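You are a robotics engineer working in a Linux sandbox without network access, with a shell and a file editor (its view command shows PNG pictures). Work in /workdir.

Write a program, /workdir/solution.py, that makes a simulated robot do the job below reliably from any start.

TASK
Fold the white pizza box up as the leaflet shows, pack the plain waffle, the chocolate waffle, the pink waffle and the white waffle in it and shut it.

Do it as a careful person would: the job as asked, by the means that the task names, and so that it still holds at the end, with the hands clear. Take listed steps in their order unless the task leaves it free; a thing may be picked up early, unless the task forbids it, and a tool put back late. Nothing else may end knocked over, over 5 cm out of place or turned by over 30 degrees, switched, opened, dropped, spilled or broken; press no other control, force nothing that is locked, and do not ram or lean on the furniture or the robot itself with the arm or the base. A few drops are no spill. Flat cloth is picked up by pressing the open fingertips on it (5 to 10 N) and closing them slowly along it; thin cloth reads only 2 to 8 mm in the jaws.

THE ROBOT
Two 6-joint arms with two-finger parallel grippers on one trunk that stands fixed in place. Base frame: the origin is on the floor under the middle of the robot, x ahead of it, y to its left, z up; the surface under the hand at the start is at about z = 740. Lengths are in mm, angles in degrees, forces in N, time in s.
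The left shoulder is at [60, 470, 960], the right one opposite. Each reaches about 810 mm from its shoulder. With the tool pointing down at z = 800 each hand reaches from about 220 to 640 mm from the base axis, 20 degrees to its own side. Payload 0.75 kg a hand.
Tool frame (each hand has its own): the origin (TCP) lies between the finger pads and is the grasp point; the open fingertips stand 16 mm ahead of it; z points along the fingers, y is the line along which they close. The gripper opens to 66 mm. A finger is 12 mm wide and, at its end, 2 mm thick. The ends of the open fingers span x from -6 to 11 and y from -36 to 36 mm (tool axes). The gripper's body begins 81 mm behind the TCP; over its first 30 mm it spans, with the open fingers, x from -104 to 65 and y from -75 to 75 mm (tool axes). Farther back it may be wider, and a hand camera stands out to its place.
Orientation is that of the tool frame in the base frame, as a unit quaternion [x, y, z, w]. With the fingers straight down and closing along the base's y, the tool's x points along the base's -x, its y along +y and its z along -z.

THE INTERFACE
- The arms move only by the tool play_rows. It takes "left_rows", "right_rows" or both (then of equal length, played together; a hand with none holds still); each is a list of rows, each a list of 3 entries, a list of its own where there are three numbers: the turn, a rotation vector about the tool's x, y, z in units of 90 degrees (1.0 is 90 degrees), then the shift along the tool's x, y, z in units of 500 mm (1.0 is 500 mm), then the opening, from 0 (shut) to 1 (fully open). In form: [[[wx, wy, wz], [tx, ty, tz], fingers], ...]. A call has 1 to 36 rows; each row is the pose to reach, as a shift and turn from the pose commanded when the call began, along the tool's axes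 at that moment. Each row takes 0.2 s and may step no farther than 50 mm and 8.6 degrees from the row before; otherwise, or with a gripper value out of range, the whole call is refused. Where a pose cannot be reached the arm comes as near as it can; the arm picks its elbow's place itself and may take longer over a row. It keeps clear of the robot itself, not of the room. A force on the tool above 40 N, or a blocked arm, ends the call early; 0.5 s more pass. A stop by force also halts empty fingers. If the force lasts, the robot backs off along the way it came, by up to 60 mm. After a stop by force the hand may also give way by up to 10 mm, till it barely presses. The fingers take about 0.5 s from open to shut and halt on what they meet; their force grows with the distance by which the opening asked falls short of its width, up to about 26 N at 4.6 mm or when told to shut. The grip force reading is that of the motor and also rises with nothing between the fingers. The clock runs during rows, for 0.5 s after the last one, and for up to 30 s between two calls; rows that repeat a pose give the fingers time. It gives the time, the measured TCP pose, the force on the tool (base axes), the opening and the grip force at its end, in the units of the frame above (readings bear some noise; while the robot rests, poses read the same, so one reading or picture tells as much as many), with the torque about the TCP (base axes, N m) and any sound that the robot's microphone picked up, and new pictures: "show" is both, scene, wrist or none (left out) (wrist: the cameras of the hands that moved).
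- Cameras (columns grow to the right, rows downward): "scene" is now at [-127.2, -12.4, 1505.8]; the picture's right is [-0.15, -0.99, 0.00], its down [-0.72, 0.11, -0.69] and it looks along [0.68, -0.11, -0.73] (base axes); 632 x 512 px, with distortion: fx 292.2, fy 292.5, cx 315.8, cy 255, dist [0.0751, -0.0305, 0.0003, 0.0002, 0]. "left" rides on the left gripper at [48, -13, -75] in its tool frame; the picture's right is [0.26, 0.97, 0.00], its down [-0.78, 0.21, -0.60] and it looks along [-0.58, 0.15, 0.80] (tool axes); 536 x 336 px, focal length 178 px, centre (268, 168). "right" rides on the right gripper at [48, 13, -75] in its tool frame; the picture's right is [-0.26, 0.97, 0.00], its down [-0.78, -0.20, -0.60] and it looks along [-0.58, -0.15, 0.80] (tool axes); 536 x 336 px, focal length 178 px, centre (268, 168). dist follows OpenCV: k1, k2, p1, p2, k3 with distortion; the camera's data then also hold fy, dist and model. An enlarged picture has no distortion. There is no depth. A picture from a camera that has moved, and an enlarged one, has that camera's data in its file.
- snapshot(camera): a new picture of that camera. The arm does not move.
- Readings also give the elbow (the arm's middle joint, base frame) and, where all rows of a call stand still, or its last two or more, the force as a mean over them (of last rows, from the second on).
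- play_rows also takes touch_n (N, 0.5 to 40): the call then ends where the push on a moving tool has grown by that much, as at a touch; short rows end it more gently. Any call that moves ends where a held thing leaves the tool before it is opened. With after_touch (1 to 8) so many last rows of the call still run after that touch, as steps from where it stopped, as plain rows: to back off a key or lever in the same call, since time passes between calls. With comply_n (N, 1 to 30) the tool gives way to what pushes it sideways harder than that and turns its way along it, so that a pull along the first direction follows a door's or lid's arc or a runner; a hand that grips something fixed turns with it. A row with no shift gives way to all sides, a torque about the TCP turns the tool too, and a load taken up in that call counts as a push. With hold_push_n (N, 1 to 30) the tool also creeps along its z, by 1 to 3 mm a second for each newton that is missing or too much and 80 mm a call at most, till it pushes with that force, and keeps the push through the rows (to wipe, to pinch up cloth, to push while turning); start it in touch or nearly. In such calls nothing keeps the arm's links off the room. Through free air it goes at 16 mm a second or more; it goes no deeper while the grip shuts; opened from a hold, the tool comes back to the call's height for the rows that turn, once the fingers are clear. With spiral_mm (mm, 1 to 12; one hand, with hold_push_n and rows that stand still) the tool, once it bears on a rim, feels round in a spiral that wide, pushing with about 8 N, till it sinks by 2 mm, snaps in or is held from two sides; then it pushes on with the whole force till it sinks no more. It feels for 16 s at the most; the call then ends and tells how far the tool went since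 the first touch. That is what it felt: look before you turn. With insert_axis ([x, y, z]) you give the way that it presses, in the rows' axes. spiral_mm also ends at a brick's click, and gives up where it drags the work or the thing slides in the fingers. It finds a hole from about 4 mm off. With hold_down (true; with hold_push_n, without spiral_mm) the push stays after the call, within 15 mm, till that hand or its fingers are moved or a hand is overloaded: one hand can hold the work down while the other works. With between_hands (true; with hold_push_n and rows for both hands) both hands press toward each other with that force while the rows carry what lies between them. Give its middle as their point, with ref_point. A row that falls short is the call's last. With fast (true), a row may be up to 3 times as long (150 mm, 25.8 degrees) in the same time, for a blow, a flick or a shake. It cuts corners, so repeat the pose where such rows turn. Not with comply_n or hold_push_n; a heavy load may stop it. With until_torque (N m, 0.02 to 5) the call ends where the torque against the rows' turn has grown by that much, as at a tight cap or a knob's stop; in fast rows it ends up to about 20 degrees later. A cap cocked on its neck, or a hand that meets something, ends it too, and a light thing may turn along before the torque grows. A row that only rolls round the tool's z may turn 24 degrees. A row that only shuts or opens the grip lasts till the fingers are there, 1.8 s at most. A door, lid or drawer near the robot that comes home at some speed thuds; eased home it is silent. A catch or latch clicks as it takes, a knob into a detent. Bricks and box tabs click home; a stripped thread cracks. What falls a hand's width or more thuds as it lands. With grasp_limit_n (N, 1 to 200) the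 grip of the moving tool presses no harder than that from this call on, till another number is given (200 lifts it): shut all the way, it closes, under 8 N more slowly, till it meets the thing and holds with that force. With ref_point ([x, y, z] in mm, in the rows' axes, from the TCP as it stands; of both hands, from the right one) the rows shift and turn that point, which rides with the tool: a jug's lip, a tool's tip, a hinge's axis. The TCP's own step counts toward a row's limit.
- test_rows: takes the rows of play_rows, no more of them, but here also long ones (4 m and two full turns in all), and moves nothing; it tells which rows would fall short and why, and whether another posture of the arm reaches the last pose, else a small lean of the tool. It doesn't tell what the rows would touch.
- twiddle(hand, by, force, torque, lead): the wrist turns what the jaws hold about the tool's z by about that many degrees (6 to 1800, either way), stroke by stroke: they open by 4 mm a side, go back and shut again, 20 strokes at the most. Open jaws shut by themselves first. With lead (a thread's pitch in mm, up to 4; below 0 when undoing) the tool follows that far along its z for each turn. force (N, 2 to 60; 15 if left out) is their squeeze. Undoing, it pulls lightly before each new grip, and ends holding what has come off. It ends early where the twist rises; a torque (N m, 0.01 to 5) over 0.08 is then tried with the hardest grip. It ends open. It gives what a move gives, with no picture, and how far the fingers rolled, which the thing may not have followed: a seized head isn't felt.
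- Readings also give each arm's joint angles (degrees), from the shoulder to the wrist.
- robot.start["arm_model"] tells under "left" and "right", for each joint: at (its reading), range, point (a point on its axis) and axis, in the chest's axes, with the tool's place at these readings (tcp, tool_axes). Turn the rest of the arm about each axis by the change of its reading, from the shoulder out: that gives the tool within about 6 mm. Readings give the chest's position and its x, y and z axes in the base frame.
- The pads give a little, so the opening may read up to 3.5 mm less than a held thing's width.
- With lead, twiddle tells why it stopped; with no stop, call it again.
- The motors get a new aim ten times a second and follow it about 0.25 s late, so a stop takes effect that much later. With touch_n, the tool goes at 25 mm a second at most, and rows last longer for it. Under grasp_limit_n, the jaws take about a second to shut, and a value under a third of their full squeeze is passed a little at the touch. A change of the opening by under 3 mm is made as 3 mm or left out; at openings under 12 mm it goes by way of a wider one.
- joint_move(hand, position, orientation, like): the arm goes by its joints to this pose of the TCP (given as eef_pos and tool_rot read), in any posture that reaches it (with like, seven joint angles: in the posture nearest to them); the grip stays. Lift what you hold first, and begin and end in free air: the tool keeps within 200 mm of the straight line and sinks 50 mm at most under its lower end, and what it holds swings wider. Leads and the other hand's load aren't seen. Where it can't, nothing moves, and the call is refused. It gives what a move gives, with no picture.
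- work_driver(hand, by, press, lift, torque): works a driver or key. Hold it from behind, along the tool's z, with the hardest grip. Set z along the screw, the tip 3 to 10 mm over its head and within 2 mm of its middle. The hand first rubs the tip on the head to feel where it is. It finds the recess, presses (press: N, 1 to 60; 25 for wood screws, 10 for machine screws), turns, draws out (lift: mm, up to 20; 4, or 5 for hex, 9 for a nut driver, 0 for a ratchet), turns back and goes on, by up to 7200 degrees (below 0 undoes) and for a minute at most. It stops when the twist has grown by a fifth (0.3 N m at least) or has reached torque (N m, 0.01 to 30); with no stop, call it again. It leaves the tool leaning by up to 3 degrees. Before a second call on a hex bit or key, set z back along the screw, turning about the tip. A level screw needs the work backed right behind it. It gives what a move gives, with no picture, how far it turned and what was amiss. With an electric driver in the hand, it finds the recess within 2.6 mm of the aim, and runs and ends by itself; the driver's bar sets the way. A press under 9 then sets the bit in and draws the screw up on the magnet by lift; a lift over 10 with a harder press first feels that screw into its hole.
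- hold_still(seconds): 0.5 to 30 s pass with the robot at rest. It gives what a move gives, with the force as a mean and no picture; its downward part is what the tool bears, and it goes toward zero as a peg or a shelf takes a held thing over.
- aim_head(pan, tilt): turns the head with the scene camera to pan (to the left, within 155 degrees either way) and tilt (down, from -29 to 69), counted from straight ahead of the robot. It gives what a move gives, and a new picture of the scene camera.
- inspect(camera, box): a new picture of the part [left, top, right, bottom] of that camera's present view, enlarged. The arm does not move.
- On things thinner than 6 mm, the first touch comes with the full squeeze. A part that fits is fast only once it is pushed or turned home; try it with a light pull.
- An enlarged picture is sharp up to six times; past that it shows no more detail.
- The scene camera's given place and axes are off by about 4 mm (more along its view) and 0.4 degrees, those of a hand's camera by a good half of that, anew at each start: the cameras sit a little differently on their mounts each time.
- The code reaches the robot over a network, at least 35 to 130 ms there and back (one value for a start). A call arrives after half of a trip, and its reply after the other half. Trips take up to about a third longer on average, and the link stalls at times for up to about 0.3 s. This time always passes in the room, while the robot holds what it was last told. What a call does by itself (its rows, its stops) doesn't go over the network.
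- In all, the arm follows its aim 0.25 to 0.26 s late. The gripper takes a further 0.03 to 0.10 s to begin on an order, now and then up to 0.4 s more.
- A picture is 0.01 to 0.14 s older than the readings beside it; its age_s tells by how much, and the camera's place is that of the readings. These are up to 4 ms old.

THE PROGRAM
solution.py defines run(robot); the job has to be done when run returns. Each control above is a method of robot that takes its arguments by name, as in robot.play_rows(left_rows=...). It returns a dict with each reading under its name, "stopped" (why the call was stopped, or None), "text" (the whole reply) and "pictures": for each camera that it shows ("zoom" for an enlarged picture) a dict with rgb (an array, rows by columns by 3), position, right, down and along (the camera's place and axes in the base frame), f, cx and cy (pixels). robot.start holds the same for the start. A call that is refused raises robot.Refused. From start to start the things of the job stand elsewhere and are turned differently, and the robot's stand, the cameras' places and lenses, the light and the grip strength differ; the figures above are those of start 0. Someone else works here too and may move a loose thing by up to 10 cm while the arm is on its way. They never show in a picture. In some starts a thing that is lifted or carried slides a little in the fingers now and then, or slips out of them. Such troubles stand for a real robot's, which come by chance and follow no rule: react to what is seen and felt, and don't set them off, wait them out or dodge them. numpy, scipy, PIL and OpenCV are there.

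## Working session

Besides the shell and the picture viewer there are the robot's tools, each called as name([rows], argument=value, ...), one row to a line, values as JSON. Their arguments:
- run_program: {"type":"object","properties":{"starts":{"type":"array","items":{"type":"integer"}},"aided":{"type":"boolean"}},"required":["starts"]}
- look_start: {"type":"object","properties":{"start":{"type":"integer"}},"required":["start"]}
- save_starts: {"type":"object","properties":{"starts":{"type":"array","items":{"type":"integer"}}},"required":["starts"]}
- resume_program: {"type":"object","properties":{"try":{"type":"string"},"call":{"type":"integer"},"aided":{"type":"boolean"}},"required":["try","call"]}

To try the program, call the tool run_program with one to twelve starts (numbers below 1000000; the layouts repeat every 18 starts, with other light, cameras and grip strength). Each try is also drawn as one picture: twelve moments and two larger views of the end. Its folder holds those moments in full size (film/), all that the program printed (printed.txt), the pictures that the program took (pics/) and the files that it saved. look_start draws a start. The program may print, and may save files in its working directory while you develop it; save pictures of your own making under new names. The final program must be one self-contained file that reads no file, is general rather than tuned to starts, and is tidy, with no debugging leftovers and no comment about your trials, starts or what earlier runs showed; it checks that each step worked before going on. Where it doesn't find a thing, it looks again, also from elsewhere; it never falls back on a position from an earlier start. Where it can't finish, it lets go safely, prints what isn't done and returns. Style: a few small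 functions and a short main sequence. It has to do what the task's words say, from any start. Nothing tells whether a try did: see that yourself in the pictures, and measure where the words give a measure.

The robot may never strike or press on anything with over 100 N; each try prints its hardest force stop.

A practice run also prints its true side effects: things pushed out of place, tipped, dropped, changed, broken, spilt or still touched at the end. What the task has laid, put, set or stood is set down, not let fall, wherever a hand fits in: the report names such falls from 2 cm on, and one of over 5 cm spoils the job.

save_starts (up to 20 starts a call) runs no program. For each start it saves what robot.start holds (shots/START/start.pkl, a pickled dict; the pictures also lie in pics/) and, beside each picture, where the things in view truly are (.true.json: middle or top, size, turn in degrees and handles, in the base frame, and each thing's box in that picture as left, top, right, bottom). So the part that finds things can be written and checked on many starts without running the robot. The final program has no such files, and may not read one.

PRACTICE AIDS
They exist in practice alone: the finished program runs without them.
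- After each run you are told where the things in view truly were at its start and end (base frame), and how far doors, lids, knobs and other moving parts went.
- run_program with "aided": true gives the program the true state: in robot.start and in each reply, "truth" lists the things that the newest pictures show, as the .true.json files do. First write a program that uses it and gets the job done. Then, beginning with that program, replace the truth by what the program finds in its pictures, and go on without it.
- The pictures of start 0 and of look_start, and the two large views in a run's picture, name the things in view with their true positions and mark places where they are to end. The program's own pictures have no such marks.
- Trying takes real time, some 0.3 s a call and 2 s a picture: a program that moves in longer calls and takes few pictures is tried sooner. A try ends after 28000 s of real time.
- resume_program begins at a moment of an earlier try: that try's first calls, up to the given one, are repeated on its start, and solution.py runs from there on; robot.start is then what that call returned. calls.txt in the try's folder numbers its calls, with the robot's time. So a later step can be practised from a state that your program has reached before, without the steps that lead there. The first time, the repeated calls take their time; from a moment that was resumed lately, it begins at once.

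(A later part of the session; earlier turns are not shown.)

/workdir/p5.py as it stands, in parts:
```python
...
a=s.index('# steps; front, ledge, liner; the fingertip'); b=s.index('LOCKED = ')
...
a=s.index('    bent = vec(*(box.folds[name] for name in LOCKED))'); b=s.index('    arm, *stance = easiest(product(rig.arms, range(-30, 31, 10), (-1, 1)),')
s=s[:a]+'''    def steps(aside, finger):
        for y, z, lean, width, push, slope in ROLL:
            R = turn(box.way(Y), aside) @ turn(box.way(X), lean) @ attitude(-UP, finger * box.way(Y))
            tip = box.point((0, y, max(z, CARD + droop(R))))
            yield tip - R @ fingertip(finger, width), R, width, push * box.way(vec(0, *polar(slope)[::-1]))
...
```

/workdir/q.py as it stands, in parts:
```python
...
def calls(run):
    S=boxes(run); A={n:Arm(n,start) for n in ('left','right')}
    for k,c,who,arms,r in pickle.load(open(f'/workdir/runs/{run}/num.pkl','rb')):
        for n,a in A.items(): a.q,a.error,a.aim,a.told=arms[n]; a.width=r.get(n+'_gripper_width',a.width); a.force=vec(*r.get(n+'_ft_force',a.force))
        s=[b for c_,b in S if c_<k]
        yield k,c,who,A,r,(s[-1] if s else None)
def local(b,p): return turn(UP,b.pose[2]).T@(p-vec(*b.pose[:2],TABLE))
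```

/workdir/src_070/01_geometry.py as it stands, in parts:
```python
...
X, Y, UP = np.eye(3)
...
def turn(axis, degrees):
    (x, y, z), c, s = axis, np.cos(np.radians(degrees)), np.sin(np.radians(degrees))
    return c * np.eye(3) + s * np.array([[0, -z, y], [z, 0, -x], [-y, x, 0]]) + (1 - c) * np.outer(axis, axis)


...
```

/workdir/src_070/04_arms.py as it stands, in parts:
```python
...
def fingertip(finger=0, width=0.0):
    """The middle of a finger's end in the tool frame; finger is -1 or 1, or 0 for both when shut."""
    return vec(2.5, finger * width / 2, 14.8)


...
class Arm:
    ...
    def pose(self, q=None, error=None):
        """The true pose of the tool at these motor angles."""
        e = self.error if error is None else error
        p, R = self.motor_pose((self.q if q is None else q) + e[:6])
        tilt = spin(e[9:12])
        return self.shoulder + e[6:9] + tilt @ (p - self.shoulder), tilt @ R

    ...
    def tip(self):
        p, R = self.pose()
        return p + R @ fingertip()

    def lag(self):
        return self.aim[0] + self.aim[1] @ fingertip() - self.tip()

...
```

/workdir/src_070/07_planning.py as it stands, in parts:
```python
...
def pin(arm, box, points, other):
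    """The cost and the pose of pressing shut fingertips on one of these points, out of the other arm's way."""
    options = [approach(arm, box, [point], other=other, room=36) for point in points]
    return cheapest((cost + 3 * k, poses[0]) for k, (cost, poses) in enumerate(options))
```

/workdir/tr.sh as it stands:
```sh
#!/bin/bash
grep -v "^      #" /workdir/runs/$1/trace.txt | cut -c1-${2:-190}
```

View /tmp/m.png

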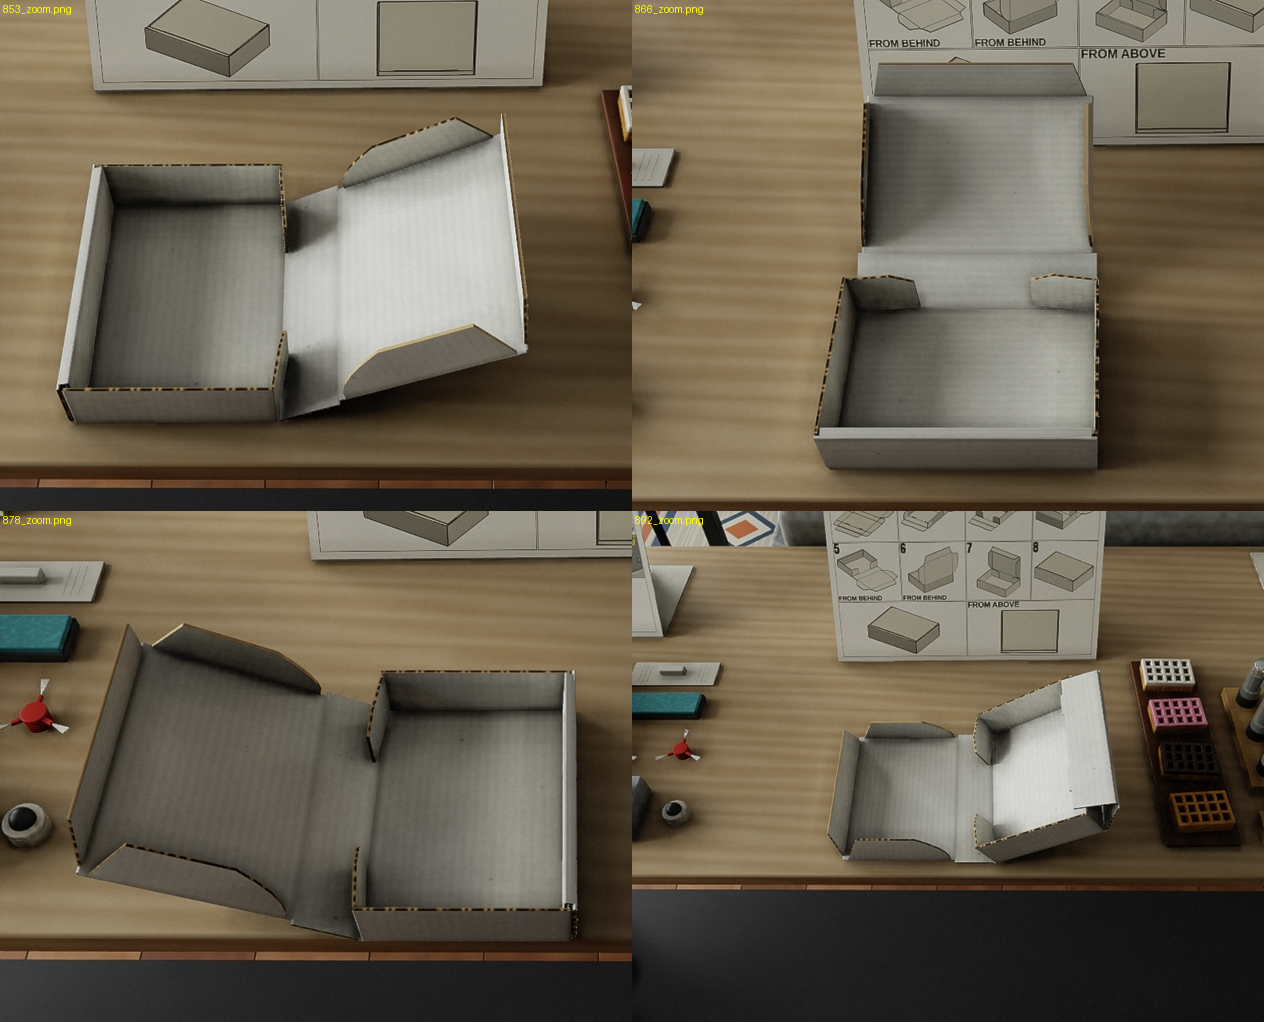

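```bash
cd /workdir && cat > roll2.py <<'E'
import sys
from q import *
for run in sys.argv[1:]:
    print('==',run); n=0; last=None
    for k,c,who,A,r,b in calls(run):
        if c=='play_rows' and (who==['carry','roll_over'] or who[0]=='roll_over'):
            if last and k-last>8: break
            last=k; n+=1
            arm=max(A.values(),key=lambda a:-local(b,a.tip())[1])
            p,R=arm.pose(); t=sorted((local(b,p+R@fingertip(s,arm.width)) for s in (-1,1)),key=lambda v:-v[1]); Q=turn(UP,b.pose[2]).T
            F=Q@arm.force; P=Q@arm.aim[3]; L=Q@arm.lag()
            o=A['left' if arm.name=='right' else 'right']; ot=local(b,o.tip())
            if n>=8: print(f"{k} s{3*n} w{arm.width:.0f}/{arm.aim[2]:.0f} in({t[0][0]:.0f},{t[0][1]:.0f},{t[0][2]:.0f}) out({t[1][1]:.0f},{t[1][2]:.0f}) F({F[1]:.0f},{F[2]:.0f}) push({P[1]:.1f},{P[2]:.1f}) lag({L[1]:.0f},{L[2]:.0f}) pin({ot[0]:.1f},{ot[1]:.1f}) gf{r[arm.name+'_finger_force']:.0f}")
E
python3 roll2.py 070_start52 070_start53 070_start55 070_start56 070_start57 070_start58 070_start60 070_start68; ./tr.sh 070_start55 200 | sed -n '/lock the front/,/right wing off/p' | head -40
```

```text
== 070_start52
363 s24 w62/66 in(-22,-79,72) out(-119,25) F(0,3) push(-0.2,1.0) lag(-8,5) pin(0.9,42.4) gf0
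364 s27 w42/60 in(-22,-70,73) out(-97,42) F(1,-4) push(1.0,-0.9) lag(-14,-7) pin(0.9,42.5) gf0
365 s30 w35/42 in(-23,-60,66) out(-86,43) F(-0,-4) push(1.6,-0.5) lag(-11,2) pin(0.9,42.5) gf0
366 s33 w35/35 in(-23,-56,55) out(-88,41) F(-4,1) push(1.0,-1.9) lag(-0,8) pin(1.2,42.8) gf0
367 s36 w35/35 in(-22,-51,47) out(-84,39) F(-3,1) push(-1.5,-0.8) lag(-1,8) pin(1.2,42.8) gf0
368 s39 w32/33 in(-23,-54,36) out(-86,33) F(-4,1) push(-1.0,0.4) lag(4,9) pin(1.2,42.8) gf0
369 s42 w29/31 in(-19,-53,28) out(-82,27) F(-5,0) push(-0.5,-0.3) lag(-0,9) pin(1.3,42.9) gf0
370 s45 w26/28 in(-21,-57,20) out(-82,20) F(-5,2) push(0.9,0.2) lag(1,7) pin(1.3,42.9) gf0
371 s48 w20/24 in(-22,-60,15) out(-80,15) F(-4,2) push(1.7,-0.4) lag(-1,5) pin(1.3,43.0) gf0
372 s51 w20/20 in(-24,-61,15) out(-80,14) F(-3,1) push(0.9,2.6) lag(-1,-1) pin(1.3,43.0) gf0
373 s54 w0/20 in(-22,-78,10) out(-78,10) F(2,-4) push(1.1,0.6) lag(6,3) pin(1.4,43.0) gf25
== 070_start53
352 s24 w59/66 in(-19,-79,70) out(-117,25) F(-1,4) push(4.3,-2.7) lag(-9,6) pin(-1.1,61.3) gf0
353 s27 w42/60 in(-24,-72,69) out(-100,39) F(-2,-4) push(3.5,-3.5) lag(-11,-4) pin(-1.1,61.4) gf0
354 s30 w34/42 in(-26,-67,67) out(-92,45) F(-8,0) push(4.4,-3.8) lag(-5,0) pin(-1.4,61.7) gf0
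355 s33 w34/35 in(-28,-56,60) out(-87,46) F(-6,8) push(3.1,-2.1) lag(-1,3) pin(-1.4,61.9) gf0
356 s36 w34/35 in(-27,-48,53) out(-81,44) F(-7,11) push(4.8,-4.8) lag(-3,2) pin(-1.4,61.9) gf0
357 s39 w32/33 in(-21,-47,38) out(-78,34) F(-4,6) push(5.8,-6.2) lag(-4,8) pin(-1.3,61.8) gf3
358 s42 w29/31 in(-18,-50,27) out(-78,26) F(-4,8) push(5.4,-9.0) lag(-4,10) pin(-1.3,61.8) gf2
359 s45 w25/28 in(-17,-53,20) out(-78,20) F(-5,8) push(4.1,-7.8) lag(-4,7) pin(-1.3,61.8) gf3
360 s48 w23/24 in(-18,-54,19) out(-77,19) F(-2,19) push(3.2,-6.6) lag(-5,1) pin(-1.4,62.0) gf13
361 s51 w23/20 in(-18,-54,19) out(-77,19) F(-3,26) push(1.6,-3.8) lag(-6,-6) pin(-1.5,62.0) gf14
362 s54 w21/20 in(-18,-57,19) out(-78,19) F(5,4) push(2.9,-10.9) lag(-5,-6) pin(-1.4,61.9) gf24
363 s57 w20/0 in(-19,-58,19) out(-78,19) F(0,7) push(0.0,0.0) lag(-8,-7) pin(-1.2,61.8) gf30
364 s60 w18/0 in(-19,-60,18) out(-78,18) F(-0,1) push(0.0,0.0) lag(-7,-3) pin(-1.1,61.6) gf30
365 s63 w14/0 in(-19,-65,20) out(-78,20) F(5,0) push(0.0,0.0) lag(-5,-2) pin(-1.0,61.6) gf30
== 070_start55
332 s24 w60/66 in(18,-77,70) out(-116,25) F(-0,5) push(5.1,-3.9) lag(-10,6) pin(-0.3,42.3) gf1
333 s27 w42/60 in(18,-68,69) out(-96,38) F(-2,-1) push(5.1,-5.7) lag(-15,-3) pin(-0.3,42.4) gf1
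334 s30 w37/42 in(19,-59,67) out(-86,42) F(-8,5) push(4.9,-5.5) lag(-12,2) pin(-0.3,42.5) gf4
335 s33 w36/35 in(20,-47,62) out(-79,47) F(-6,11) push(2.0,-3.9) lag(-9,2) pin(-0.3,42.6) gf1
336 s36 w33/35 in(20,-45,60) out(-77,52) F(-11,20) push(1.4,-5.0) lag(-7,-5) pin(-0.2,42.7) gf0
337 s39 w32/33 in(20,-44,58) out(-76,54) F(-16,29) push(0.9,-7.0) lag(-6,-12) pin(-0.2,43.0) gf0
338 s42 w0/31 in(20,-167,25) out(-167,25) F(0,2) push(3.0,-12.3) lag(99,12) pin(-0.7,43.1) gf25
339 s45 w0/0 in(19,-190,2) out(-190,2) F(2,-4) push(0.0,0.0) lag(25,24) pin(-0.7,43.1) gf26
== 070_start56
341 s24 w60/66 in(-19,-79,70) out(-118,24) F(-2,3) push(4.1,-3.4) lag(-8,7) pin(1.3,41.5) gf0
342 s27 w42/60 in(-22,-71,71) out(-99,40) F(-3,-3) push(3.2,-3.0) lag(-12,-5) pin(1.3,41.5) gf0
343 s30 w35/42 in(-24,-64,68) out(-90,45) F(-6,-1) push(3.9,-2.4) lag(-7,0) pin(1.2,41.8) gf0
344 s33 w35/35 in(-26,-54,59) out(-86,45) F(-6,8) push(3.0,-2.1) lag(-2,4) pin(1.3,42.0) gf0
345 s36 w32/35 in(-24,-48,51) out(-79,42) F(-3,6) push(4.1,-4.7) lag(-5,4) pin(1.3,42.0) gf0
346 s39 w32/33 in(-20,-46,38) out(-78,34) F(-2,5) push(4.6,-5.4) lag(-4,8) pin(1.4,41.9) gf1
347 s42 w27/31 in(-19,-51,28) out(-79,27) F(-1,2) push(3.4,-6.6) lag(-2,9) pin(1.1,41.3) gf2
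348 s45 w27/28 in(-18,-51,25) out(-79,24) F(2,8) push(0.0,0.0) lag(-0,3) pin(1.0,41.2) gf2
349 s48 w24/28 in(-18,-55,19) out(-78,19) F(-0,2) push(2.2,-5.8) lag(-2,8) pin(1.2,41.0) gf3
350 s51 w23/24 in(-17,-55,18) out(-78,18) F(5,5) push(0.0,0.0) lag(-0,2) pin(1.1,41.0) gf2
351 s54 w22/24 in(-17,-56,17) out(-78,17) F(-1,12) push(0.4,-2.1) lag(-4,3) pin(1.1,41.1) gf10
352 s57 w22/20 in(-18,-56,17) out(-78,17) F(1,17) push(-1.9,3.1) lag(-5,-4) pin(1.0,41.0) gf11
353 s60 w20/20 in(-18,-57,17) out(-78,16) F(6,4) push(-0.8,-2.4) lag(-4,-4) pin(1.1,41.0) gf24
354 s63 w19/0 in(-18,-58,17) out(-78,17) F(1,6) push(0.0,0.0) lag(-8,-5) pin(1.2,41.0) gf28
355 s66 w17/0 in(-18,-61,17) out(-78,17) F(0,-4) push(0.0,0.0) lag(-7,-2) pin(1.3,41.0) gf21
356 s69 w8/0 in(-19,-69,18) out(-77,18) F(3,-2) push(0.0,0.0) lag(-3,-0) pin(1.4,41.3) gf28
== 070_start57
389 s24 w60/66 in(-19,-77,72) out(-116,26) F(-1,6) push(4.7,-4.7) lag(-10,5) pin(0.5,41.1) gf1
390 s27 w42/60 in(-19,-69,71) out(-97,39) F(-2,0) push(4.1,-6.2) lag(-15,-5) pin(0.5,41.1) gf1
391 s30 w35/42 in(-19,-57,67) out(-83,44) F(-1,1) push(4.1,-6.6) lag(-14,1) pin(0.5,41.2) gf2
392 s33 w35/35 in(-20,-49,58) out(-81,43) F(-1,7) push(2.9,-6.8) lag(-7,6) pin(0.5,41.2) gf2
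393 s36 w32/35 in(-21,-51,46) out(-83,38) F(-2,6) push(0.7,-7.4) lag(-1,9) pin(0.5,41.2) gf1
394 s39 w33/33 in(-24,-52,38) out(-84,34) F(-1,7) push(-0.8,-6.7) lag(2,8) pin(0.6,41.2) gf0
395 s42 w27/31 in(-23,-55,27) out(-82,26) F(-2,5) push(-1.0,-6.4) lag(1,10) pin(0.6,41.2) gf1
396 s45 w25/28 in(-22,-54,23) out(-80,23) F(1,6) push(-0.4,-5.9) lag(-2,5) pin(0.6,41.2) gf2
397 s48 w21/24 in(-22,-56,18) out(-78,18) F(5,10) push(-1.2,-3.1) lag(-4,2) pin(0.6,41.2) gf4
398 s51 w21/20 in(-22,-58,14) out(-79,14) F(7,6) push(-2.4,-1.8) lag(-4,-1) pin(0.7,41.2) gf2
399 s54 w12/20 in(-21,-65,13) out(-77,13) F(7,-4) push(-2.7,-5.6) lag(-1,-0) pin(0.8,41.2) gf17
== 070_start58
341 s24 w60/66 in(-19,-79,71) out(-117,25) F(-1,5) push(4.9,-3.5) lag(-9,6) pin(1.1,41.8) gf1
342 s27 w42/60 in(-19,-68,72) out(-95,41) F(-3,-2) push(3.2,-3.1) lag(-16,-6) pin(1.2,41.8) gf0
343 s30 w36/42 in(-20,-60,69) out(-87,44) F(-3,1) push(4.1,-3.4) lag(-11,-0) pin(1.2,41.9) gf4
344 s33 w36/35 in(-21,-46,64) out(-79,48) F(-3,14) push(2.5,-4.2) lag(-10,0) pin(1.2,42.0) gf2
345 s36 w34/35 in(-21,-40,59) out(-73,50) F(-3,22) push(2.6,-7.1) lag(-12,-4) pin(1.2,42.0) gf3
346 s39 w32/33 in(-21,-40,58) out(-71,54) F(-9,33) push(2.2,-10.9) lag(-10,-12) pin(1.0,42.1) gf3
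347 s42 w33/31 in(-23,-39,59) out(-72,55) F(-2,8) push(1.3,-13.0) lag(-12,-21) pin(0.2,41.7) gf4
348 s45 w0/28 in(-16,-149,39) out(-149,39) F(2,2) push(0.0,0.0) lag(94,18) pin(0.3,41.8) gf23
349 s48 w0/0 in(-15,-191,1) out(-191,1) F(1,-4) push(0.0,0.0) lag(43,44) pin(0.3,41.8) gf23
== 070_start60
377 s24 w60/66 in(-19,-78,71) out(-117,25) F(-1,6) push(4.9,-4.1) lag(-9,6) pin(1.2,40.4) gf1
378 s27 w42/60 in(-19,-69,72) out(-97,40) F(-3,-1) push(3.8,-4.3) lag(-14,-6) pin(1.2,40.4) gf0
379 s30 w36/42 in(-20,-58,68) out(-85,44) F(-3,1) push(4.0,-4.0) lag(-13,0) pin(1.2,40.5) gf3
380 s33 w35/35 in(-20,-48,58) out(-80,44) F(-2,6) push(3.6,-5.4) lag(-8,5) pin(1.2,40.8) gf0
381 s36 w32/35 in(-21,-50,46) out(-81,38) F(-2,4) push(2.6,-7.4) lag(-2,9) pin(1.2,40.8) gf1
382 s39 w32/33 in(-23,-51,38) out(-83,34) F(-2,6) push(1.1,-7.3) lag(1,8) pin(1.2,40.8) gf1
383 s42 w27/31 in(-22,-53,27) out(-80,26) F(-1,5) push(0.1,-6.0) lag(-1,9) pin(1.3,40.8) gf1
384 s45 w25/28 in(-20,-56,21) out(-81,21) F(0,6) push(0.5,-5.6) lag(-1,7) pin(1.3,40.8) gf1
385 s48 w22/24 in(-20,-57,19) out(-79,19) F(1,16) push(-0.5,-3.5) lag(-3,1) pin(1.2,40.9) gf6
386 s51 w21/20 in(-21,-58,14) out(-79,14) F(2,11) push(-1.4,-1.4) lag(-3,-1) pin(1.3,40.8) gf4
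387 s54 w11/20 in(-21,-68,12) out(-78,12) F(6,-3) push(-0.4,-7.5) lag(1,1) pin(1.4,40.8) gf21
== 070_start68
317 s24 w60/66 in(-20,-78,70) out(-117,25) F(-1,4) push(3.4,-2.8) lag(-9,6) pin(0.5,42.4) gf0
318 s27 w41/60 in(-21,-71,67) out(-99,37) F(-1,-4) push(2.5,-3.4) lag(-12,-2) pin(0.5,42.4) gf0
319 s30 w34/42 in(-23,-66,66) out(-91,43) F(-7,-0) push(2.5,-2.6) lag(-6,2) pin(0.4,42.6) gf0
320 s33 w34/35 in(-25,-56,60) out(-88,46) F(-8,8) push(0.4,0.7) lag(-0,4) pin(0.5,42.9) gf0
321 s36 w34/35 in(-26,-49,52) out(-82,43) F(-8,11) push(2.6,-2.1) lag(-2,3) pin(0.5,42.9) gf0
322 s39 w31/33 in(-27,-49,50) out(-80,46) F(-10,22) push(5.0,-5.2) lag(-1,-4) pin(0.4,43.0) gf0
323 s42 w28/31 in(-19,-50,25) out(-79,23) F(-4,6) push(4.7,-7.4) lag(-3,12) pin(0.6,42.9) gf2
324 s45 w23/28 in(-18,-55,18) out(-78,18) F(-4,7) push(5.6,-13.4) lag(-2,9) pin(0.6,42.9) gf3
325 s48 w22/24 in(-18,-56,18) out(-78,18) F(-1,15) push(2.9,-8.4) lag(-4,2) pin(0.5,43.0) gf8
326 s51 w22/20 in(-19,-56,17) out(-78,17) F(-0,19) push(0.6,-3.4) lag(-5,-4) pin(0.4,43.0) gf9
327 s54 w18/20 in(-19,-59,17) out(-77,16) F(6,1) push(1.8,-8.8) lag(-4,-4) pin(0.6,43.0) gf25
328 s57 w17/0 in(-19,-60,17) out(-78,17) F(3,6) push(0.0,0.0) lag(-7,-5) pin(0.7,42.9) gf33
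329 s60 w8/0 in(-18,-70,17) out(-78,17) F(7,-2) push(0.0,0.0) lag(-2,-2) pin(1.0,42.5) gf33
STAGE 1_0 call 278 t=523 lock the front wall
STAGE 2_0 call 278 t=523 get the liner off the table
STAGE 3_0 call 278 t=523 move the box
    cost easiest tow -4 ['left', 'right side', 0, -40, -1]
  LOOK #289 0.87 [389.3  16.4   0.6] rs=89 rfe=90 rbe=89 ls=88 lfe=90 lbe=91 | off [ 2.3  2.4 -0.4] 
    cost pinch_up act 18 ['right', 0, 15, 1]
  LOOK #302 0.89 [388.7  20.7   0.4] liner=13 rs=89 rfe=89 rbe=89 ls=88 lfe=90 lbe=90 | off [1.7 2.7 0.4] 
STAGE 2_1 call 302 t=571 get the liner off the table
    cost pinch_up act 19 ['right', 0, 15, 1]
  LOOK #315 0.86 [382.4  26.9   2.7] liner=28 rs=89 rfe=89 rbe=89 ls=88 lfe=90 lbe=90 | off [ 2.4  2.9 -0.3] 
    cost act w 16 ['right', '.', '.']
    cost roll_over act 11 ['.']
  TROUBLE Trouble the card has jammed @ act>roll_over>carry
  LOOK #348 0.95 [381.5  30.    3.1] front=45 ledge=10 liner=40 rs=89 rfe=89 rbe=89 ls=76 lfe=77 lbe=90 | off [2.5 3.  0.1] 
STAGE 1_1 call 348 t=660 lock the front wall
STAGE 2_0 call 348 t=660 square the sides
    cost easiest tow -28 ['left', 'left side', 0, 0, -1]
  LOOK #359 0.96 [391.1  18.9   0.5] front=43 ledge=10 liner=38 rs=89 rfe=89 rbe=89 ls=87 lfe=86 lbe=90 | off [2.1 2.9 0.5] 
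    cost act w 17 ['right', '.', '.']
    cost roll_over act 11 ['.']
   TEXT #415 ['click_tabs', 'act'] heard: click, click
   TEXT #417 ['rise', 'click_tabs'] left hand out of reach, approached as far as the arm can: row 4 (row 4: the arm would meet the other arm; short by 21.0 mm and 0.0 degrees)
  TROUBLE Trouble a pose is out of reach @ act>click_tabs>rise>move>play>check
  LOOK #428 0.84 [391.4  19.5   0.8] front=90 ledge=80 liner=100 rs=89 rfe=88 rbe=88 ls=89 lfe=88 lbe=91 | off [ 1.4  3.5 -0.2] 
STAGE 1_0 call 428 t=782 get the left wing off the table
STAGE 2_0 call 428 t=782 move the box
    cost easiest tow 0 ['right', 'left side', 0, 0, 1]
  LOOK #439 0.85 [433.7 -60.6   0.5] front=90 ledge=80 liner=100 rs=89 rfe=88 rbe=88 ls=89 lfe=88 lbe=90 | off [ 1.7  3.4 -0.5] 
    cost pinch_up act 0 ['left', 0, 0, -1]
  LOOK #452 0.83 [432.8 -58.1   0.2] front=90 ledge=80 liner=100 rs=89 rfe=88 rbe=88 ls=89 lfe=88 lbe=90 lw=13 | off [1.8 2.9 0.2] 
STAGE 1_1 call 452 t=832 get the left wing off the table
    cost pinch_up act 0 ['left', 0, 0, -1]
  LOOK #465 0.00 [444.8 -54.1  -5.8] front=90 ledge=80 liner=100 rs=89 rfe=88 rbe=85 ls=89 lfe=88 lbe=90 lw=46 | off [ -65.2 -487.1  -97.8] lw=19
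  LOOK #466 0.00 [444.8 -54.1  -5.8] front=90 ledge=80 liner=100 rs=89 rfe=88 rbe=85 ls=89 lfe=88 lbe=90 lw=46 | off [ -65.2 -486.1  -98.8] lw=19
  LOOK #468 wide 0.19 [ 479.7 -182.9   33.5] front=90 ledge=80 liner=100 rs=89 rfe=88 rbe=88 ls=89 lfe=88 lbe=92 lw=31 | off [ -29.3 -613.9  -59.5] 
  LOOK #469 0.14 [ 469.2 -175.2   32.3] front=90 ledge=80 liner=100 rs=89 rfe=88 rbe=88 ls=89 lfe=88 lbe=92 lw=46 | off [ -38.8 -603.2  -61.7] lw=19
  LOOK #471 wide 0.19 [ 490.5 -184.5   35.8] front=90 ledge=80 liner=100 rs=89 rfe=88 rbe=88 ls=89 lfe=88 lbe=89 lw=24 | off [ -17.5 -612.5  -58.2] 
  LOOK #472 0.13 [ 485.6 -187.    34.5] front=90 ledge=80 liner=100 rs=89 rfe=88 rbe=88 ls=89 lfe=88 lbe=89 lw=27 | off [ -21.4 -615.   -59.5] 
  LOOK #474 wide 0.17 [ 489.1 -188.8   36.7] front=90 ledge=80 liner=100 rs=89 rfe=88 rbe=88 ls=89 lfe=88 lbe=90 lw=24 | off [ -17.9 -616.8  -57.3] 
  LOOK #475 0.13 [ 493.4 -195.7   38. ] front=90 ledge=80 liner=100 rs=89 rfe=88 rbe=88 ls=89 lfe=88 lbe=90 lw=18 | off [ -13.6 -623.7  -56. ] lw=-9
```

```bash
cd /workdir && cat pin2.py; python3 pin2.py $(ls runs | grep ^070_) 2>&1 | cut -c1-170
```

```text
# pin2.py runs... -> one line per pinch
import sys, re, glob
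rows=[]
for run in sys.argv[1:]:
    L=open(f'runs/{run}/trace.txt').read().split('\n'); name=None; before={}
    known={}
    for i,l in enumerate(L):
        m=re.match(r'STAGE \d_(\d) call (\d+) .* get the (.*) off', l)
        if m: name,tried=m[3],int(m[1])
        if 'TRUE' in l:
            for k,v in re.findall(r'(\w+)=(-?\d+)', l.split('TRUE')[1]): known[k]=int(v)
        if 'cost pinch_up' in l:
            key=''.join(w[0] for w in name.split()) if ' ' in name else name
            seg=[]
            for l2 in L[i+1:]:
                seg.append(l2)
                if 'LOOK' in l2: break
            pin=[s for s in seg if 'pinch_up<act' in s]; pr=[s for s in seg if 'press<pinch' in s]
            get=lambda s:(list(map(float,re.search(r'tip\[(.*?)\]',s)[1].split())), list(map(float,re.search(r'F\[(.*?)\]',s)[1].split())), float(re.search(r' w([\d.]+)',s)[1]))
            look=seg[-1]; mm=re.search(rf'\b{key}=(-?\d+)', look.split('|')[0]); share=float(look.split()[2])
            t=[s for s in seg if 'TRUE' in s]; tv=re.search(rf'\b{key}=(-?\d+)', t[0].split('TRUE')[1]) if t else None
            if len(pin)>=3:
                a,b=get(pin[1]),get(pin[2])
                print(f"{run[:3]}/{run[9:]:2} {key:5} t{tried} {l.split('act')[1].strip():28} x={a[0][0]:.0f} z={a[0][2]:.1f} Fz={a[1][2]:.0f} w={a[2]:.1f} -> Fz={b[1][2]:3.0f} w={b[2]:.1f} was={known.get(key,0):2} seen={mm[1] if mm else 0:>2} true={tv[1] if tv else '-'}", 'STUCK' if share<0.3 else '', 'STOP' if any('STOP' in s for s in seg) else '')
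070/52 rs    t0 2 ['left', 0, 0, -1]         x=286 z=742.8 Fz=24 w=60.5 -> Fz=  3 w=16.8 was= 0 seen= 6 true=-  
070/52 rs    t1 0 ['left', 0, 0, -1]         x=288 z=743.3 Fz=22 w=59.6 -> Fz= 17 w=46.2 was= 0 seen=20 true=-  
070/52 ls    t0 20 ['left', -55, 0, 1]       x=513 z=743.0 Fz=28 w=57.4 -> Fz=  3 w=0.0 was= 0 seen= 0 true=-  
070/52 ls    t1 14 ['left', -55, 0, 1]       x=500 z=743.0 Fz=28 w=57.7 -> Fz=  7 w=9.5 was= 0 seen= 0 true=-  
070/52 ls    t2 16 ['left', -55, 0, 1]       x=511 z=743.0 Fz=26 w=56.6 -> Fz=  8 w=37.0 was= 0 seen=15 true=-  
070/52 ls    t3 20 ['left', -55, 0, 1]       x=498 z=743.0 Fz=24 w=55.2 -> Fz= 20 w=43.1 was= 0 seen=27 true=-  
070/52 liner t0 0 ['left', 0, 0, 1]          x=435 z=743.0 Fz=27 w=57.7 -> Fz=  2 w=14.6 was= 0 seen=36 true=-  
070/52 liner t0 0 ['left', 0, 0, 1]          x=412 z=742.8 Fz=22 w=58.5 -> Fz= 17 w=45.1 was= 0 seen= 0 true=-  
070/52 liner t1 0 ['left', 0, 0, 1]          x=412 z=742.9 Fz=29 w=55.2 -> Fz= 20 w=42.0 was= 0 seen=13 true=-  
070/52 rw    t0 2 ['right', 0, 0, 1]         x=305 z=739.1 Fz=26 w=50.7 -> Fz= 19 w=38.1 was= 0 seen=19 true=-  
070/52 lw    t0 25 ['right', 15, 5, -1]      x=505 z=740.6 Fz=25 w=51.8 -> Fz=  2 w=0.0 was= 0 seen= 9 true=-  
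070/52 lw    t1 15 ['right', 15, 10, -1]     x=489 z=741.4 Fz=28 w=52.1 -> Fz= 16 w=37.8 was= 0 seen=21 true=-  
070/52 flap  t0 1 ['right', 0, 0, 1]         x=352 z=739.5 Fz=25 w=51.0 -> Fz=  2 w=16.8 was= 0 seen=10 true=-  
070/52 flap  t1 0 ['right', 0, 0, -1]        x=349 z=740.1 Fz=22 w=47.6 -> Fz= 18 w=37.5 was= 0 seen=23 true=-  
070/53 rs    t0 11 ['left', 55, 0, -1]       x=346 z=743.4 Fz=26 w=59.6 -> Fz=  2 w=20.9 was= 0 seen=12 true=-  
070/53 rs    t1 11 ['left', 55, 0, -1]       x=349 z=743.9 Fz=24 w=58.7 -> Fz= 16 w=45.5 was= 0 seen=25 true=-  
070/53 ls    t0 20 ['left', -55, 0, 1]       x=511 z=743.6 Fz=25 w=57.2 -> Fz=  2 w=0.2 was= 0 seen= 7 true=-  
070/53 ls    t1 14 ['left', -55, 0, 1]       x=497 z=744.3 Fz=26 w=57.2 -> Fz= 19 w=44.8 was= 0 seen=19 true=-  
070/53 liner t0 0 ['left', 0, 0, 1]          x=437 z=743.6 Fz=27 w=59.0 -> Fz= 19 w=49.1 was= 0 seen=18 true=-  
070/53 rw    t0 5 ['right', 0, -5, 1]        x=307 z=742.1 Fz=27 w=53.3 -> Fz=  7 w=19.3 was= 0 seen=15 true=-  
070/53 lw    t0 28 ['right', 15, 5, -1]      x=501 z=741.3 Fz=27 w=50.9 -> Fz=  6 w=20.3 was= 0 seen=14 true=-  
070/53 lw    t1 16 ['right', 15, 5, -1]      x=483 z=741.9 Fz=29 w=48.1 -> Fz= 16 w=34.7 was= 0 seen=26 true=-  
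070/53 flap  t0 4 ['right', 15, 0, 1]        x=334 z=741.9 Fz=27 w=52.4 -> Fz= 17 w=37.6 was= 0 seen=18 true=-  
070/53 rw    t0 6 ['right', 0, -5, 1]        x=314 z=742.8 Fz=26 w=51.8 -> Fz= 19 w=38.2 was= 0 seen= 8 true=27 STUCK 
070/54 rs    t0 0 ['left', 0, 0, -1]         x=306 z=742.6 Fz=22 w=59.8 -> Fz=  4 w=23.3 was= 0 seen= 8 true=-  
070/54 rs    t1 0 ['left', 0, 0, -1]         x=305 z=743.1 Fz=20 w=58.1 -> Fz= 14 w=45.6 was= 0 seen=21 true=-  
070/54 ls    t0 10 ['left', -30, 0, 1]       x=510 z=743.5 Fz=24 w=59.3 -> Fz=  1 w=0.5 was= 0 seen= 0 true=-  
070/54 ls    t1 6 ['left', 0, -5, 1]         x=498 z=743.8 Fz=29 w=58.6 -> Fz= 16 w=44.9 was= 0 seen=18 true=-  
070/54 liner t0 0 ['left', 0, 0, 1]          x=410 z=743.0 Fz=28 w=57.8 -> Fz= 16 w=44.4 was= 0 seen=16 true=-  
070/54 rw    t0 10 ['right', 0, -5, 1]       x=324 z=741.1 Fz=30 w=51.6 -> Fz= 18 w=37.7 was= 0 seen=19 true=-  
070/54 lw    t0 25 ['right', 15, 10, -1]     x=500 z=741.5 Fz=28 w=52.1 -> Fz=  4 w=8.4 was= 0 seen=12 true=-  
070/54 lw    t1 13 ['right', 15, 10, -1]     x=482 z=742.1 Fz=26 w=51.6 -> Fz= 17 w=36.7 was= 0 seen=24 true=-  
070/54 flap  t0 10 ['right', 15, 0, -1]      x=370 z=740.7 Fz=25 w=52.3 -> Fz= 17 w=37.9 was= 0 seen=16 true=-  
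070/55 rs    t0 17 ['left', -30, -10, 1]     x=505 z=742.6 Fz=23 w=57.7 -> Fz=  4 w=0.0 was= 0 seen= 8 true=-  
070/55 rs    t1 13 ['left', -55, 0, 1]       x=479 z=741.7 Fz=26 w=59.7 -> Fz=  5 w=56.6 was= 0 seen=16 true=-  STOP
070/55 ls    t0 148 ['right', -55, -5, 1]    x=277 z=744.0 Fz=23 w=58.9 -> Fz= 10 w=32.8 was= 0 seen=13 true=-  
070/55 ls    t1 43 ['right', -55, -10, 1]    x=287 z=744.8 Fz=22 w=57.7 -> Fz= 19 w=45.2 was= 0 seen=25 true=-  
070/55 liner t0 18 ['right', 0, 15, 1]       x=392 z=744.0 Fz=28 w=58.1 -> Fz= 20 w=48.8 was= 0 seen=13 true=-  
070/55 liner t1 19 ['right', 0, 15, 1]       x=390 z=744.3 Fz=28 w=56.2 -> Fz= 22 w=46.4 was= 0 seen=28 true=-  
070/55 lw    t0 0 ['left', 0, 0, -1]         x=313 z=741.2 Fz=25 w=51.1 -> Fz=  6 w=19.9 was= 0 seen=13 true=-  
070/55 lw    t1 0 ['left', 0, 0, -1]         x=314 z=741.9 Fz=21 w=49.1 -> Fz= 16 w=37.4 was= 0 seen=46 true=27 STUCK 
070/56 rs    t0 0 ['left', 0, 0, -1]         x=305 z=741.8 Fz=26 w=58.9 -> Fz=  6 w=29.1 was= 0 seen=12 true=-  
070/56 rs    t1 1 ['left', 0, 0, -1]         x=312 z=742.3 Fz=29 w=57.2 -> Fz= 20 w=44.5 was= 0 seen=27 true=-  
070/56 ls    t0 14 ['left', -55, 0, 1]       x=510 z=742.2 Fz=26 w=58.5 -> Fz=  3 w=0.0 was= 0 seen= 5 true=-  
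070/56 ls    t1 8 ['left', -30, 0, 1]        x=497 z=742.3 Fz=24 w=58.3 -> Fz= 19 w=45.4 was= 0 seen=21 true=-  
070/56 liner t0 0 ['left', 0, 0, 1]          x=433 z=742.2 Fz=23 w=58.5 -> Fz= 17 w=45.0 was= 0 seen=13 true=-  
070/56 liner t1 0 ['left', 0, 0, 1]          x=431 z=742.6 Fz=22 w=56.0 -> Fz= 18 w=42.2 was= 0 seen=24 true=-  
070/56 rw    t0 8 ['right', 0, -5, 1]        x=313 z=740.0 Fz=25 w=51.1 -> Fz= 19 w=38.8 was= 0 seen=20 true=-  
070/56 lw    t0 29 ['right', 15, 5, -1]      x=502 z=740.1 Fz=27 w=52.8 -> Fz=  2 w=16.3 was= 0 seen=16 true=-  
070/56 flap  t0 6 ['right', 15, 0, -1]       x=348 z=739.6 Fz=28 w=51.7 -> Fz= 16 w=37.6 was= 0 seen=18 true=-  
070/56 lw    t0 29 ['right', 15, 5, -1]      x=503 z=740.7 Fz=29 w=49.0 -> Fz= 12 w=34.8 was= 0 seen=29 true=-  
070/57 rs    t0 0 ['left', 0, 0, -1]         x=295 z=741.3 Fz=28 w=58.0 -> Fz=  1 w=4.8 was= 0 seen=11 true=-  
070/57 rs    t1 0 ['left', 0, 0, -1]         x=294 z=741.9 Fz=21 w=56.0 -> Fz= 17 w=45.6 was= 0 seen=24 true=-  
070/57 ls    t0 12 ['left', -30, 0, 1]       x=511 z=742.0 Fz=30 w=58.8 -> Fz=  4 w=13.2 was= 0 seen= 8 true=-  
070/57 ls    t1 6 ['left', -30, 0, 1]        x=497 z=742.6 Fz=28 w=60.4 -> Fz=  0 w=55.8 was= 0 seen=11 true=-  STOP
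070/57 ls    t2 3 ['left', -30, 0, 1]        x=490 z=742.6 Fz=28 w=58.0 -> Fz= 16 w=46.0 was= 0 seen=22 true=-  
070/57 liner t0 0 ['left', 0, 0, 1]          x=406 z=741.7 Fz=24 w=57.2 -> Fz= 18 w=44.4 was= 0 seen=12 true=-  
070/57 liner t1 0 ['left', 0, 0, 1]          x=405 z=742.3 Fz=24 w=54.8 -> Fz= 21 w=42.2 was= 0 seen=19 true=-  
070/57 rw    t0 10 ['right', 0, -10, 1]      x=315 z=742.3 Fz=27 w=52.8 -> Fz= 19 w=38.6 was= 0 seen=19 true=-  
070/57 lw    t0 32 ['right', 15, 10, -1]     x=502 z=743.0 Fz=26 w=52.0 -> Fz=  1 w=0.0 was= 0 seen= 0 true=-  
070/57 lw    t1 26 ['right', 15, 10, -1]     x=495 z=742.6 Fz=27 w=52.4 -> Fz=  6 w=12.2 was= 0 seen=14 true=-  
070/57 lw    t2 12 ['right', 15, 10, -1]     x=476 z=743.3 Fz=28 w=50.0 -> Fz= 17 w=37.2 was= 0 seen=27 true=-  
070/57 flap  t0 11 ['right', 15, 5, 1]       x=365 z=742.0 Fz=30 w=52.8 -> Fz= 18 w=37.8 was= 0 seen=17 true=-  
070/58 ls    t0 22 ['left', -30, 0, 1]       x=527 z=741.3 Fz=28 w=59.0 -> Fz=  2 w=14.8 was= 0 seen= 9 true=-  
070/58 ls    t1 13 ['left', -30, 0, 1]       x=510 z=741.8 Fz=30 w=57.5 -> Fz= 13 w=45.5 was= 0 seen=22 true=-  
070/58 rs    t0 0 ['left', 0, 0, -1]         x=308 z=740.9 Fz=24 w=59.5 -> Fz=  5 w=26.8 was= 0 seen=12 true=-  
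070/58 rs    t1 0 ['left', 0, 0, -1]         x=322 z=741.5 Fz=26 w=57.5 -> Fz= 17 w=43.9 was= 0 seen=26 true=-  
070/58 liner t0 0 ['left', 0, 0, 1]          x=416 z=741.1 Fz=28 w=58.2 -> Fz= 19 w=45.0 was= 0 seen=15 true=-  
070/58 liner t1 0 ['left', 0, 0, 1]          x=412 z=741.9 Fz=26 w=56.7 -> Fz= 19 w=42.1 was= 0 seen=23 true=-  
070/58 liner t2 7 ['left', 0, 0, 1]          x=416 z=739.6 Fz=32 w=52.5 -> Fz= 10 w=0.0 was=41 seen=20 true=- STUCK 
070/58 rw    t0 13 ['right', 0, 0, 1]        x=291 z=739.7 Fz=27 w=52.3 -> Fz= 19 w=38.0 was= 0 seen=20 true=-  
070/58 lw    t0 28 ['right', 15, 5, -1]      x=504 z=741.2 Fz=29 w=51.7 -> Fz=  1 w=0.0 was= 0 seen=14 true=-  
070/58 lw    t1 15 ['right', 15, 5, -1]      x=482 z=741.3 Fz=28 w=51.5 -> Fz= 18 w=35.9 was= 0 seen=27 true=-  
070/58 flap  t0 3 ['right', 15, 0, 1]        x=332 z=739.6 Fz=24 w=50.7 -> Fz= 17 w=38.0 was= 0 seen=17 true=-  
070/59 rs    t0 5 ['left', 30, 0, -1]        x=315 z=741.4 Fz=30 w=59.1 -> Fz=  4 w=24.6 was= 0 seen=11 true=-  
070/59 rs    t1 5 ['left', 30, 0, -1]        x=316 z=742.3 Fz=25 w=57.7 -> Fz= 16 w=45.6 was= 0 seen=25 true=-  
070/59 ls    t0 13 ['left', -55, 0, 1]       x=510 z=741.7 Fz=26 w=59.1 -> Fz=  0 w=0.0 was= 0 seen= 0 true=-  
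070/59 ls    t1 9 ['left', -30, 0, 1]        x=500 z=741.5 Fz=28 w=56.3 -> Fz=  5 w=6.4 was= 0 seen= 0 true=-  
070/59 ls    t2 10 ['left', -55, 0, 1]       x=510 z=741.5 Fz=27 w=57.7 -> Fz=  6 w=9.8 was= 0 seen=13 true=-  
070/59 ls    t4 17 ['left', -55, 5, 1]       x=509 z=742.5 Fz=28 w=56.3 -> Fz= 15 w=42.6 was= 0 seen=25 true=-  
070/59 liner t0 0 ['left', 0, 0, 1]          x=442 z=741.1 Fz=28 w=58.8 -> Fz= 19 w=47.6 was= 0 seen=16 true=-  
070/59 rw    t0 6 ['right', 0, -5, 1]        x=323 z=741.7 Fz=24 w=54.3 -> Fz=  2 w=11.8 was= 0 seen= 4 true=-  
070/59 rw    t1 3 ['right', 0, 0, 1]         x=320 z=741.4 Fz=26 w=53.2 -> Fz= 17 w=37.8 was= 0 seen=22 true=-  
070/59 lw    t0 21 ['right', 15, 5, -1]      x=501 z=741.3 Fz=27 w=50.1 -> Fz=  5 w=0.0 was= 0 seen=12 true=-  
070/59 lw    t1 11 ['right', 15, 5, -1]      x=484 z=742.2 Fz=28 w=49.6 -> Fz= 18 w=36.4 was= 0 seen=24 true=-  
070/59 flap  t0 0 ['right', 0, 0, -1]        x=350 z=741.1 Fz=21 w=51.2 -> Fz=  2 w=13.7 was= 0 seen=11 true=-  
070/59 flap  t1 0 ['right', 0, 0, -1]        x=347 z=741.9 Fz=27 w=49.8 -> Fz= 19 w=37.5 was= 0 seen=24 true=-  
070/60 rs    t0 0 ['left', 0, 0, -1]         x=325 z=742.8 Fz=24 w=58.3 -> Fz=  3 w=17.3 was= 0 seen=12 true=-  
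070/60 rs    t1 3 ['left', 30, 0, 1]         x=351 z=743.6 Fz=26 w=57.8 -> Fz= -1 w=45.2 was= 0 seen=20 true=-  STOP
070/60 ls    t0 12 ['left', -30, 0, 1]       x=510 z=743.4 Fz=27 w=59.5 -> Fz=  2 w=0.2 was= 0 seen= 9 true=-  
070/60 ls    t1 7 ['left', -30, 0, 1]        x=498 z=744.1 Fz=29 w=56.2 -> Fz= 18 w=45.8 was= 0 seen=22 true=-  
070/60 liner t0 0 ['left', 0, 0, 1]          x=416 z=742.5 Fz=25 w=57.0 -> Fz= 18 w=45.0 was= 0 seen=11 true=15  
070/60 liner t1 0 ['left', 0, 0, 1]          x=414 z=743.2 Fz=25 w=55.1 -> Fz= 20 w=41.8 was=15 seen=21 true=26  
070/60 rw    t0 1 ['right', 0, 0, 1]         x=307 z=741.4 Fz=27 w=52.8 -> Fz= 18 w=38.0 was= 0 seen=16 true=-  
070/60 lw    t0 21 ['right', 15, 5, -1]      x=503 z=743.3 Fz=26 w=53.6 -> Fz=  8 w=25.8 was= 0 seen=17 true=-  
070/60 flap  t0 3 ['right', 15, 0, -1]       x=351 z=742.1 Fz=27 w=52.2 -> Fz= 19 w=37.8 was= 0 seen=20 true=-  
070/62 rs    t0 2 ['left', 0, 0, -1]         x=316 z=743.4 Fz=27 w=59.7 -> Fz=  1 w=16.2 was= 0 seen= 8 true=-  
070/62 rs    t1 0 ['left', 0, 0, -1]         x=314 z=744.1 Fz=25 w=59.2 -> Fz= 15 w=45.8 was= 0 seen=21 true=-  
070/62 ls    t0 13 ['left', -30, 0, 1]       x=510 z=743.4 Fz=28 w=58.3 -> Fz=  3 w=9.6 was= 0 seen= 6 true=-  
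070/62 ls    t1 7 ['left', -30, 0, 1]        x=495 z=744.0 Fz=28 w=58.3 -> Fz= 20 w=45.8 was= 0 seen=20 true=-  
070/62 liner t0 0 ['left', 0, 0, 1]          x=416 z=743.1 Fz=26 w=58.3 -> Fz= 18 w=44.4 was= 0 seen= 9 true=-  
070/62 liner t1 0 ['left', 0, 0, 1]          x=415 z=743.7 Fz=24 w=55.4 -> Fz= 22 w=42.0 was= 0 seen=20 true=-  
070/62 rw    t0 0 ['right', 0, 0, 1]         x=304 z=741.0 Fz=27 w=52.2 -> Fz=  6 w=19.7 was= 0 seen=13 true=-  
070/62 rw    t1 4 ['right', 0, 0, 1]         x=316 z=741.9 Fz=22 w=51.3 -> Fz= 19 w=37.4 was= 0 seen=27 true=-  
070/62 lw    t0 25 ['right', 15, 5, -1]      x=504 z=741.4 Fz=26 w=51.6 -> Fz=  5 w=20.3 was= 0 seen=14 true=-  
070/62 lw    t1 16 ['right', 15, 5, -1]      x=489 z=741.8 Fz=28 w=51.6 -> Fz= 17 w=36.5 was= 0 seen=27 true=-  
070/62 flap  t0 2 ['right', 0, 0, -1]        x=356 z=741.1 Fz=26 w=51.6 -> Fz= 16 w=38.0 was= 0 seen=18 true=-  
070/64 ls    t0 11 ['left', 0, 0, 1]         x=511 z=741.7 Fz=29 w=59.2 -> Fz=  4 w=22.9 was= 0 seen= 9 true=-  
070/64 ls    t1 4 ['left', 0, 0, 1]          x=496 z=742.1 Fz=29 w=58.3 -> Fz= 15 w=44.6 was= 0 seen=22 true=-  
070/64 rs    t0 0 ['left', 0, 0, -1]         x=308 z=741.3 Fz=26 w=59.2 -> Fz=  3 w=20.5 was= 0 seen=13 true=-  
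070/64 rs    t1 0 ['left', 0, 0, -1]         x=310 z=741.4 Fz=26 w=56.1 -> Fz= 21 w=42.8 was= 0 seen=28 true=-  
070/64 liner t0 0 ['left', 0, 0, 1]          x=416 z=741.4 Fz=24 w=58.9 -> Fz= 18 w=49.3 was= 0 seen=15 true=-  
070/64 rw    t0 4 ['right', 0, 0, 1]         x=311 z=741.0 Fz=26 w=53.9 -> Fz= 17 w=38.1 was= 0 seen=20 true=-  
070/64 lw    t0 25 ['right', 15, 5, -1]      x=504 z=741.5 Fz=28 w=50.8 -> Fz=  6 w=9.9 was= 0 seen=13 true=-  
070/64 lw    t1 14 ['right', 15, 5, -1]      x=486 z=741.8 Fz=26 w=48.0 -> Fz= 18 w=36.9 was= 0 seen=27 true=-  
070/64 flap  t0 2 ['right', 0, 0, -1]        x=349 z=740.9 Fz=27 w=53.3 -> Fz= 16 w=37.8 was= 0 seen=16 true=-  
070/68 ls    t0 0 ['left', 0, 0, 1]          x=512 z=740.5 Fz=26 w=52.9 -> Fz= 16 w=44.8 was= 0 seen=18 true=-  
070/68 rs    t0 0 ['left', 0, 0, -1]         x=308 z=740.3 Fz=25 w=58.8 -> Fz=  2 w=16.2 was= 0 seen=10 true=-  
070/68 rs    t1 0 ['left', 0, 0, -1]         x=309 z=741.2 Fz=26 w=57.7 -> Fz= 17 w=45.6 was= 0 seen=24 true=-  
070/68 liner t0 0 ['left', 0, 0, 1]          x=414 z=740.5 Fz=24 w=57.7 -> Fz=  8 w=31.9 was= 0 seen= 2 true=-  
070/68 liner t1 0 ['left', 0, 0, 1]          x=414 z=740.2 Fz=26 w=57.7 -> Fz= 17 w=44.5 was= 0 seen=16 true=-  
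070/68 rw    t0 0 ['right', 0, 0, 1]         x=315 z=740.8 Fz=24 w=52.4 -> Fz=  8 w=26.3 was= 0 seen=15 true=-  
070/68 lw    t0 19 ['right', 15, 5, -1]      x=499 z=739.7 Fz=27 w=49.8 -> Fz=  9 w=22.7 was= 0 seen=14 true=-  
070/68 lw    t1 8 ['right', 15, 5, -1]       x=480 z=740.3 Fz=27 w=50.1 -> Fz= 17 w=37.0 was= 0 seen=25 true=-  
070/68 flap  t0 3 ['right', 15, 0, -1]       x=365 z=740.5 Fz=26 w=52.9 -> Fz= 16 w=37.8 was= 0 seen=17 true=-  
```

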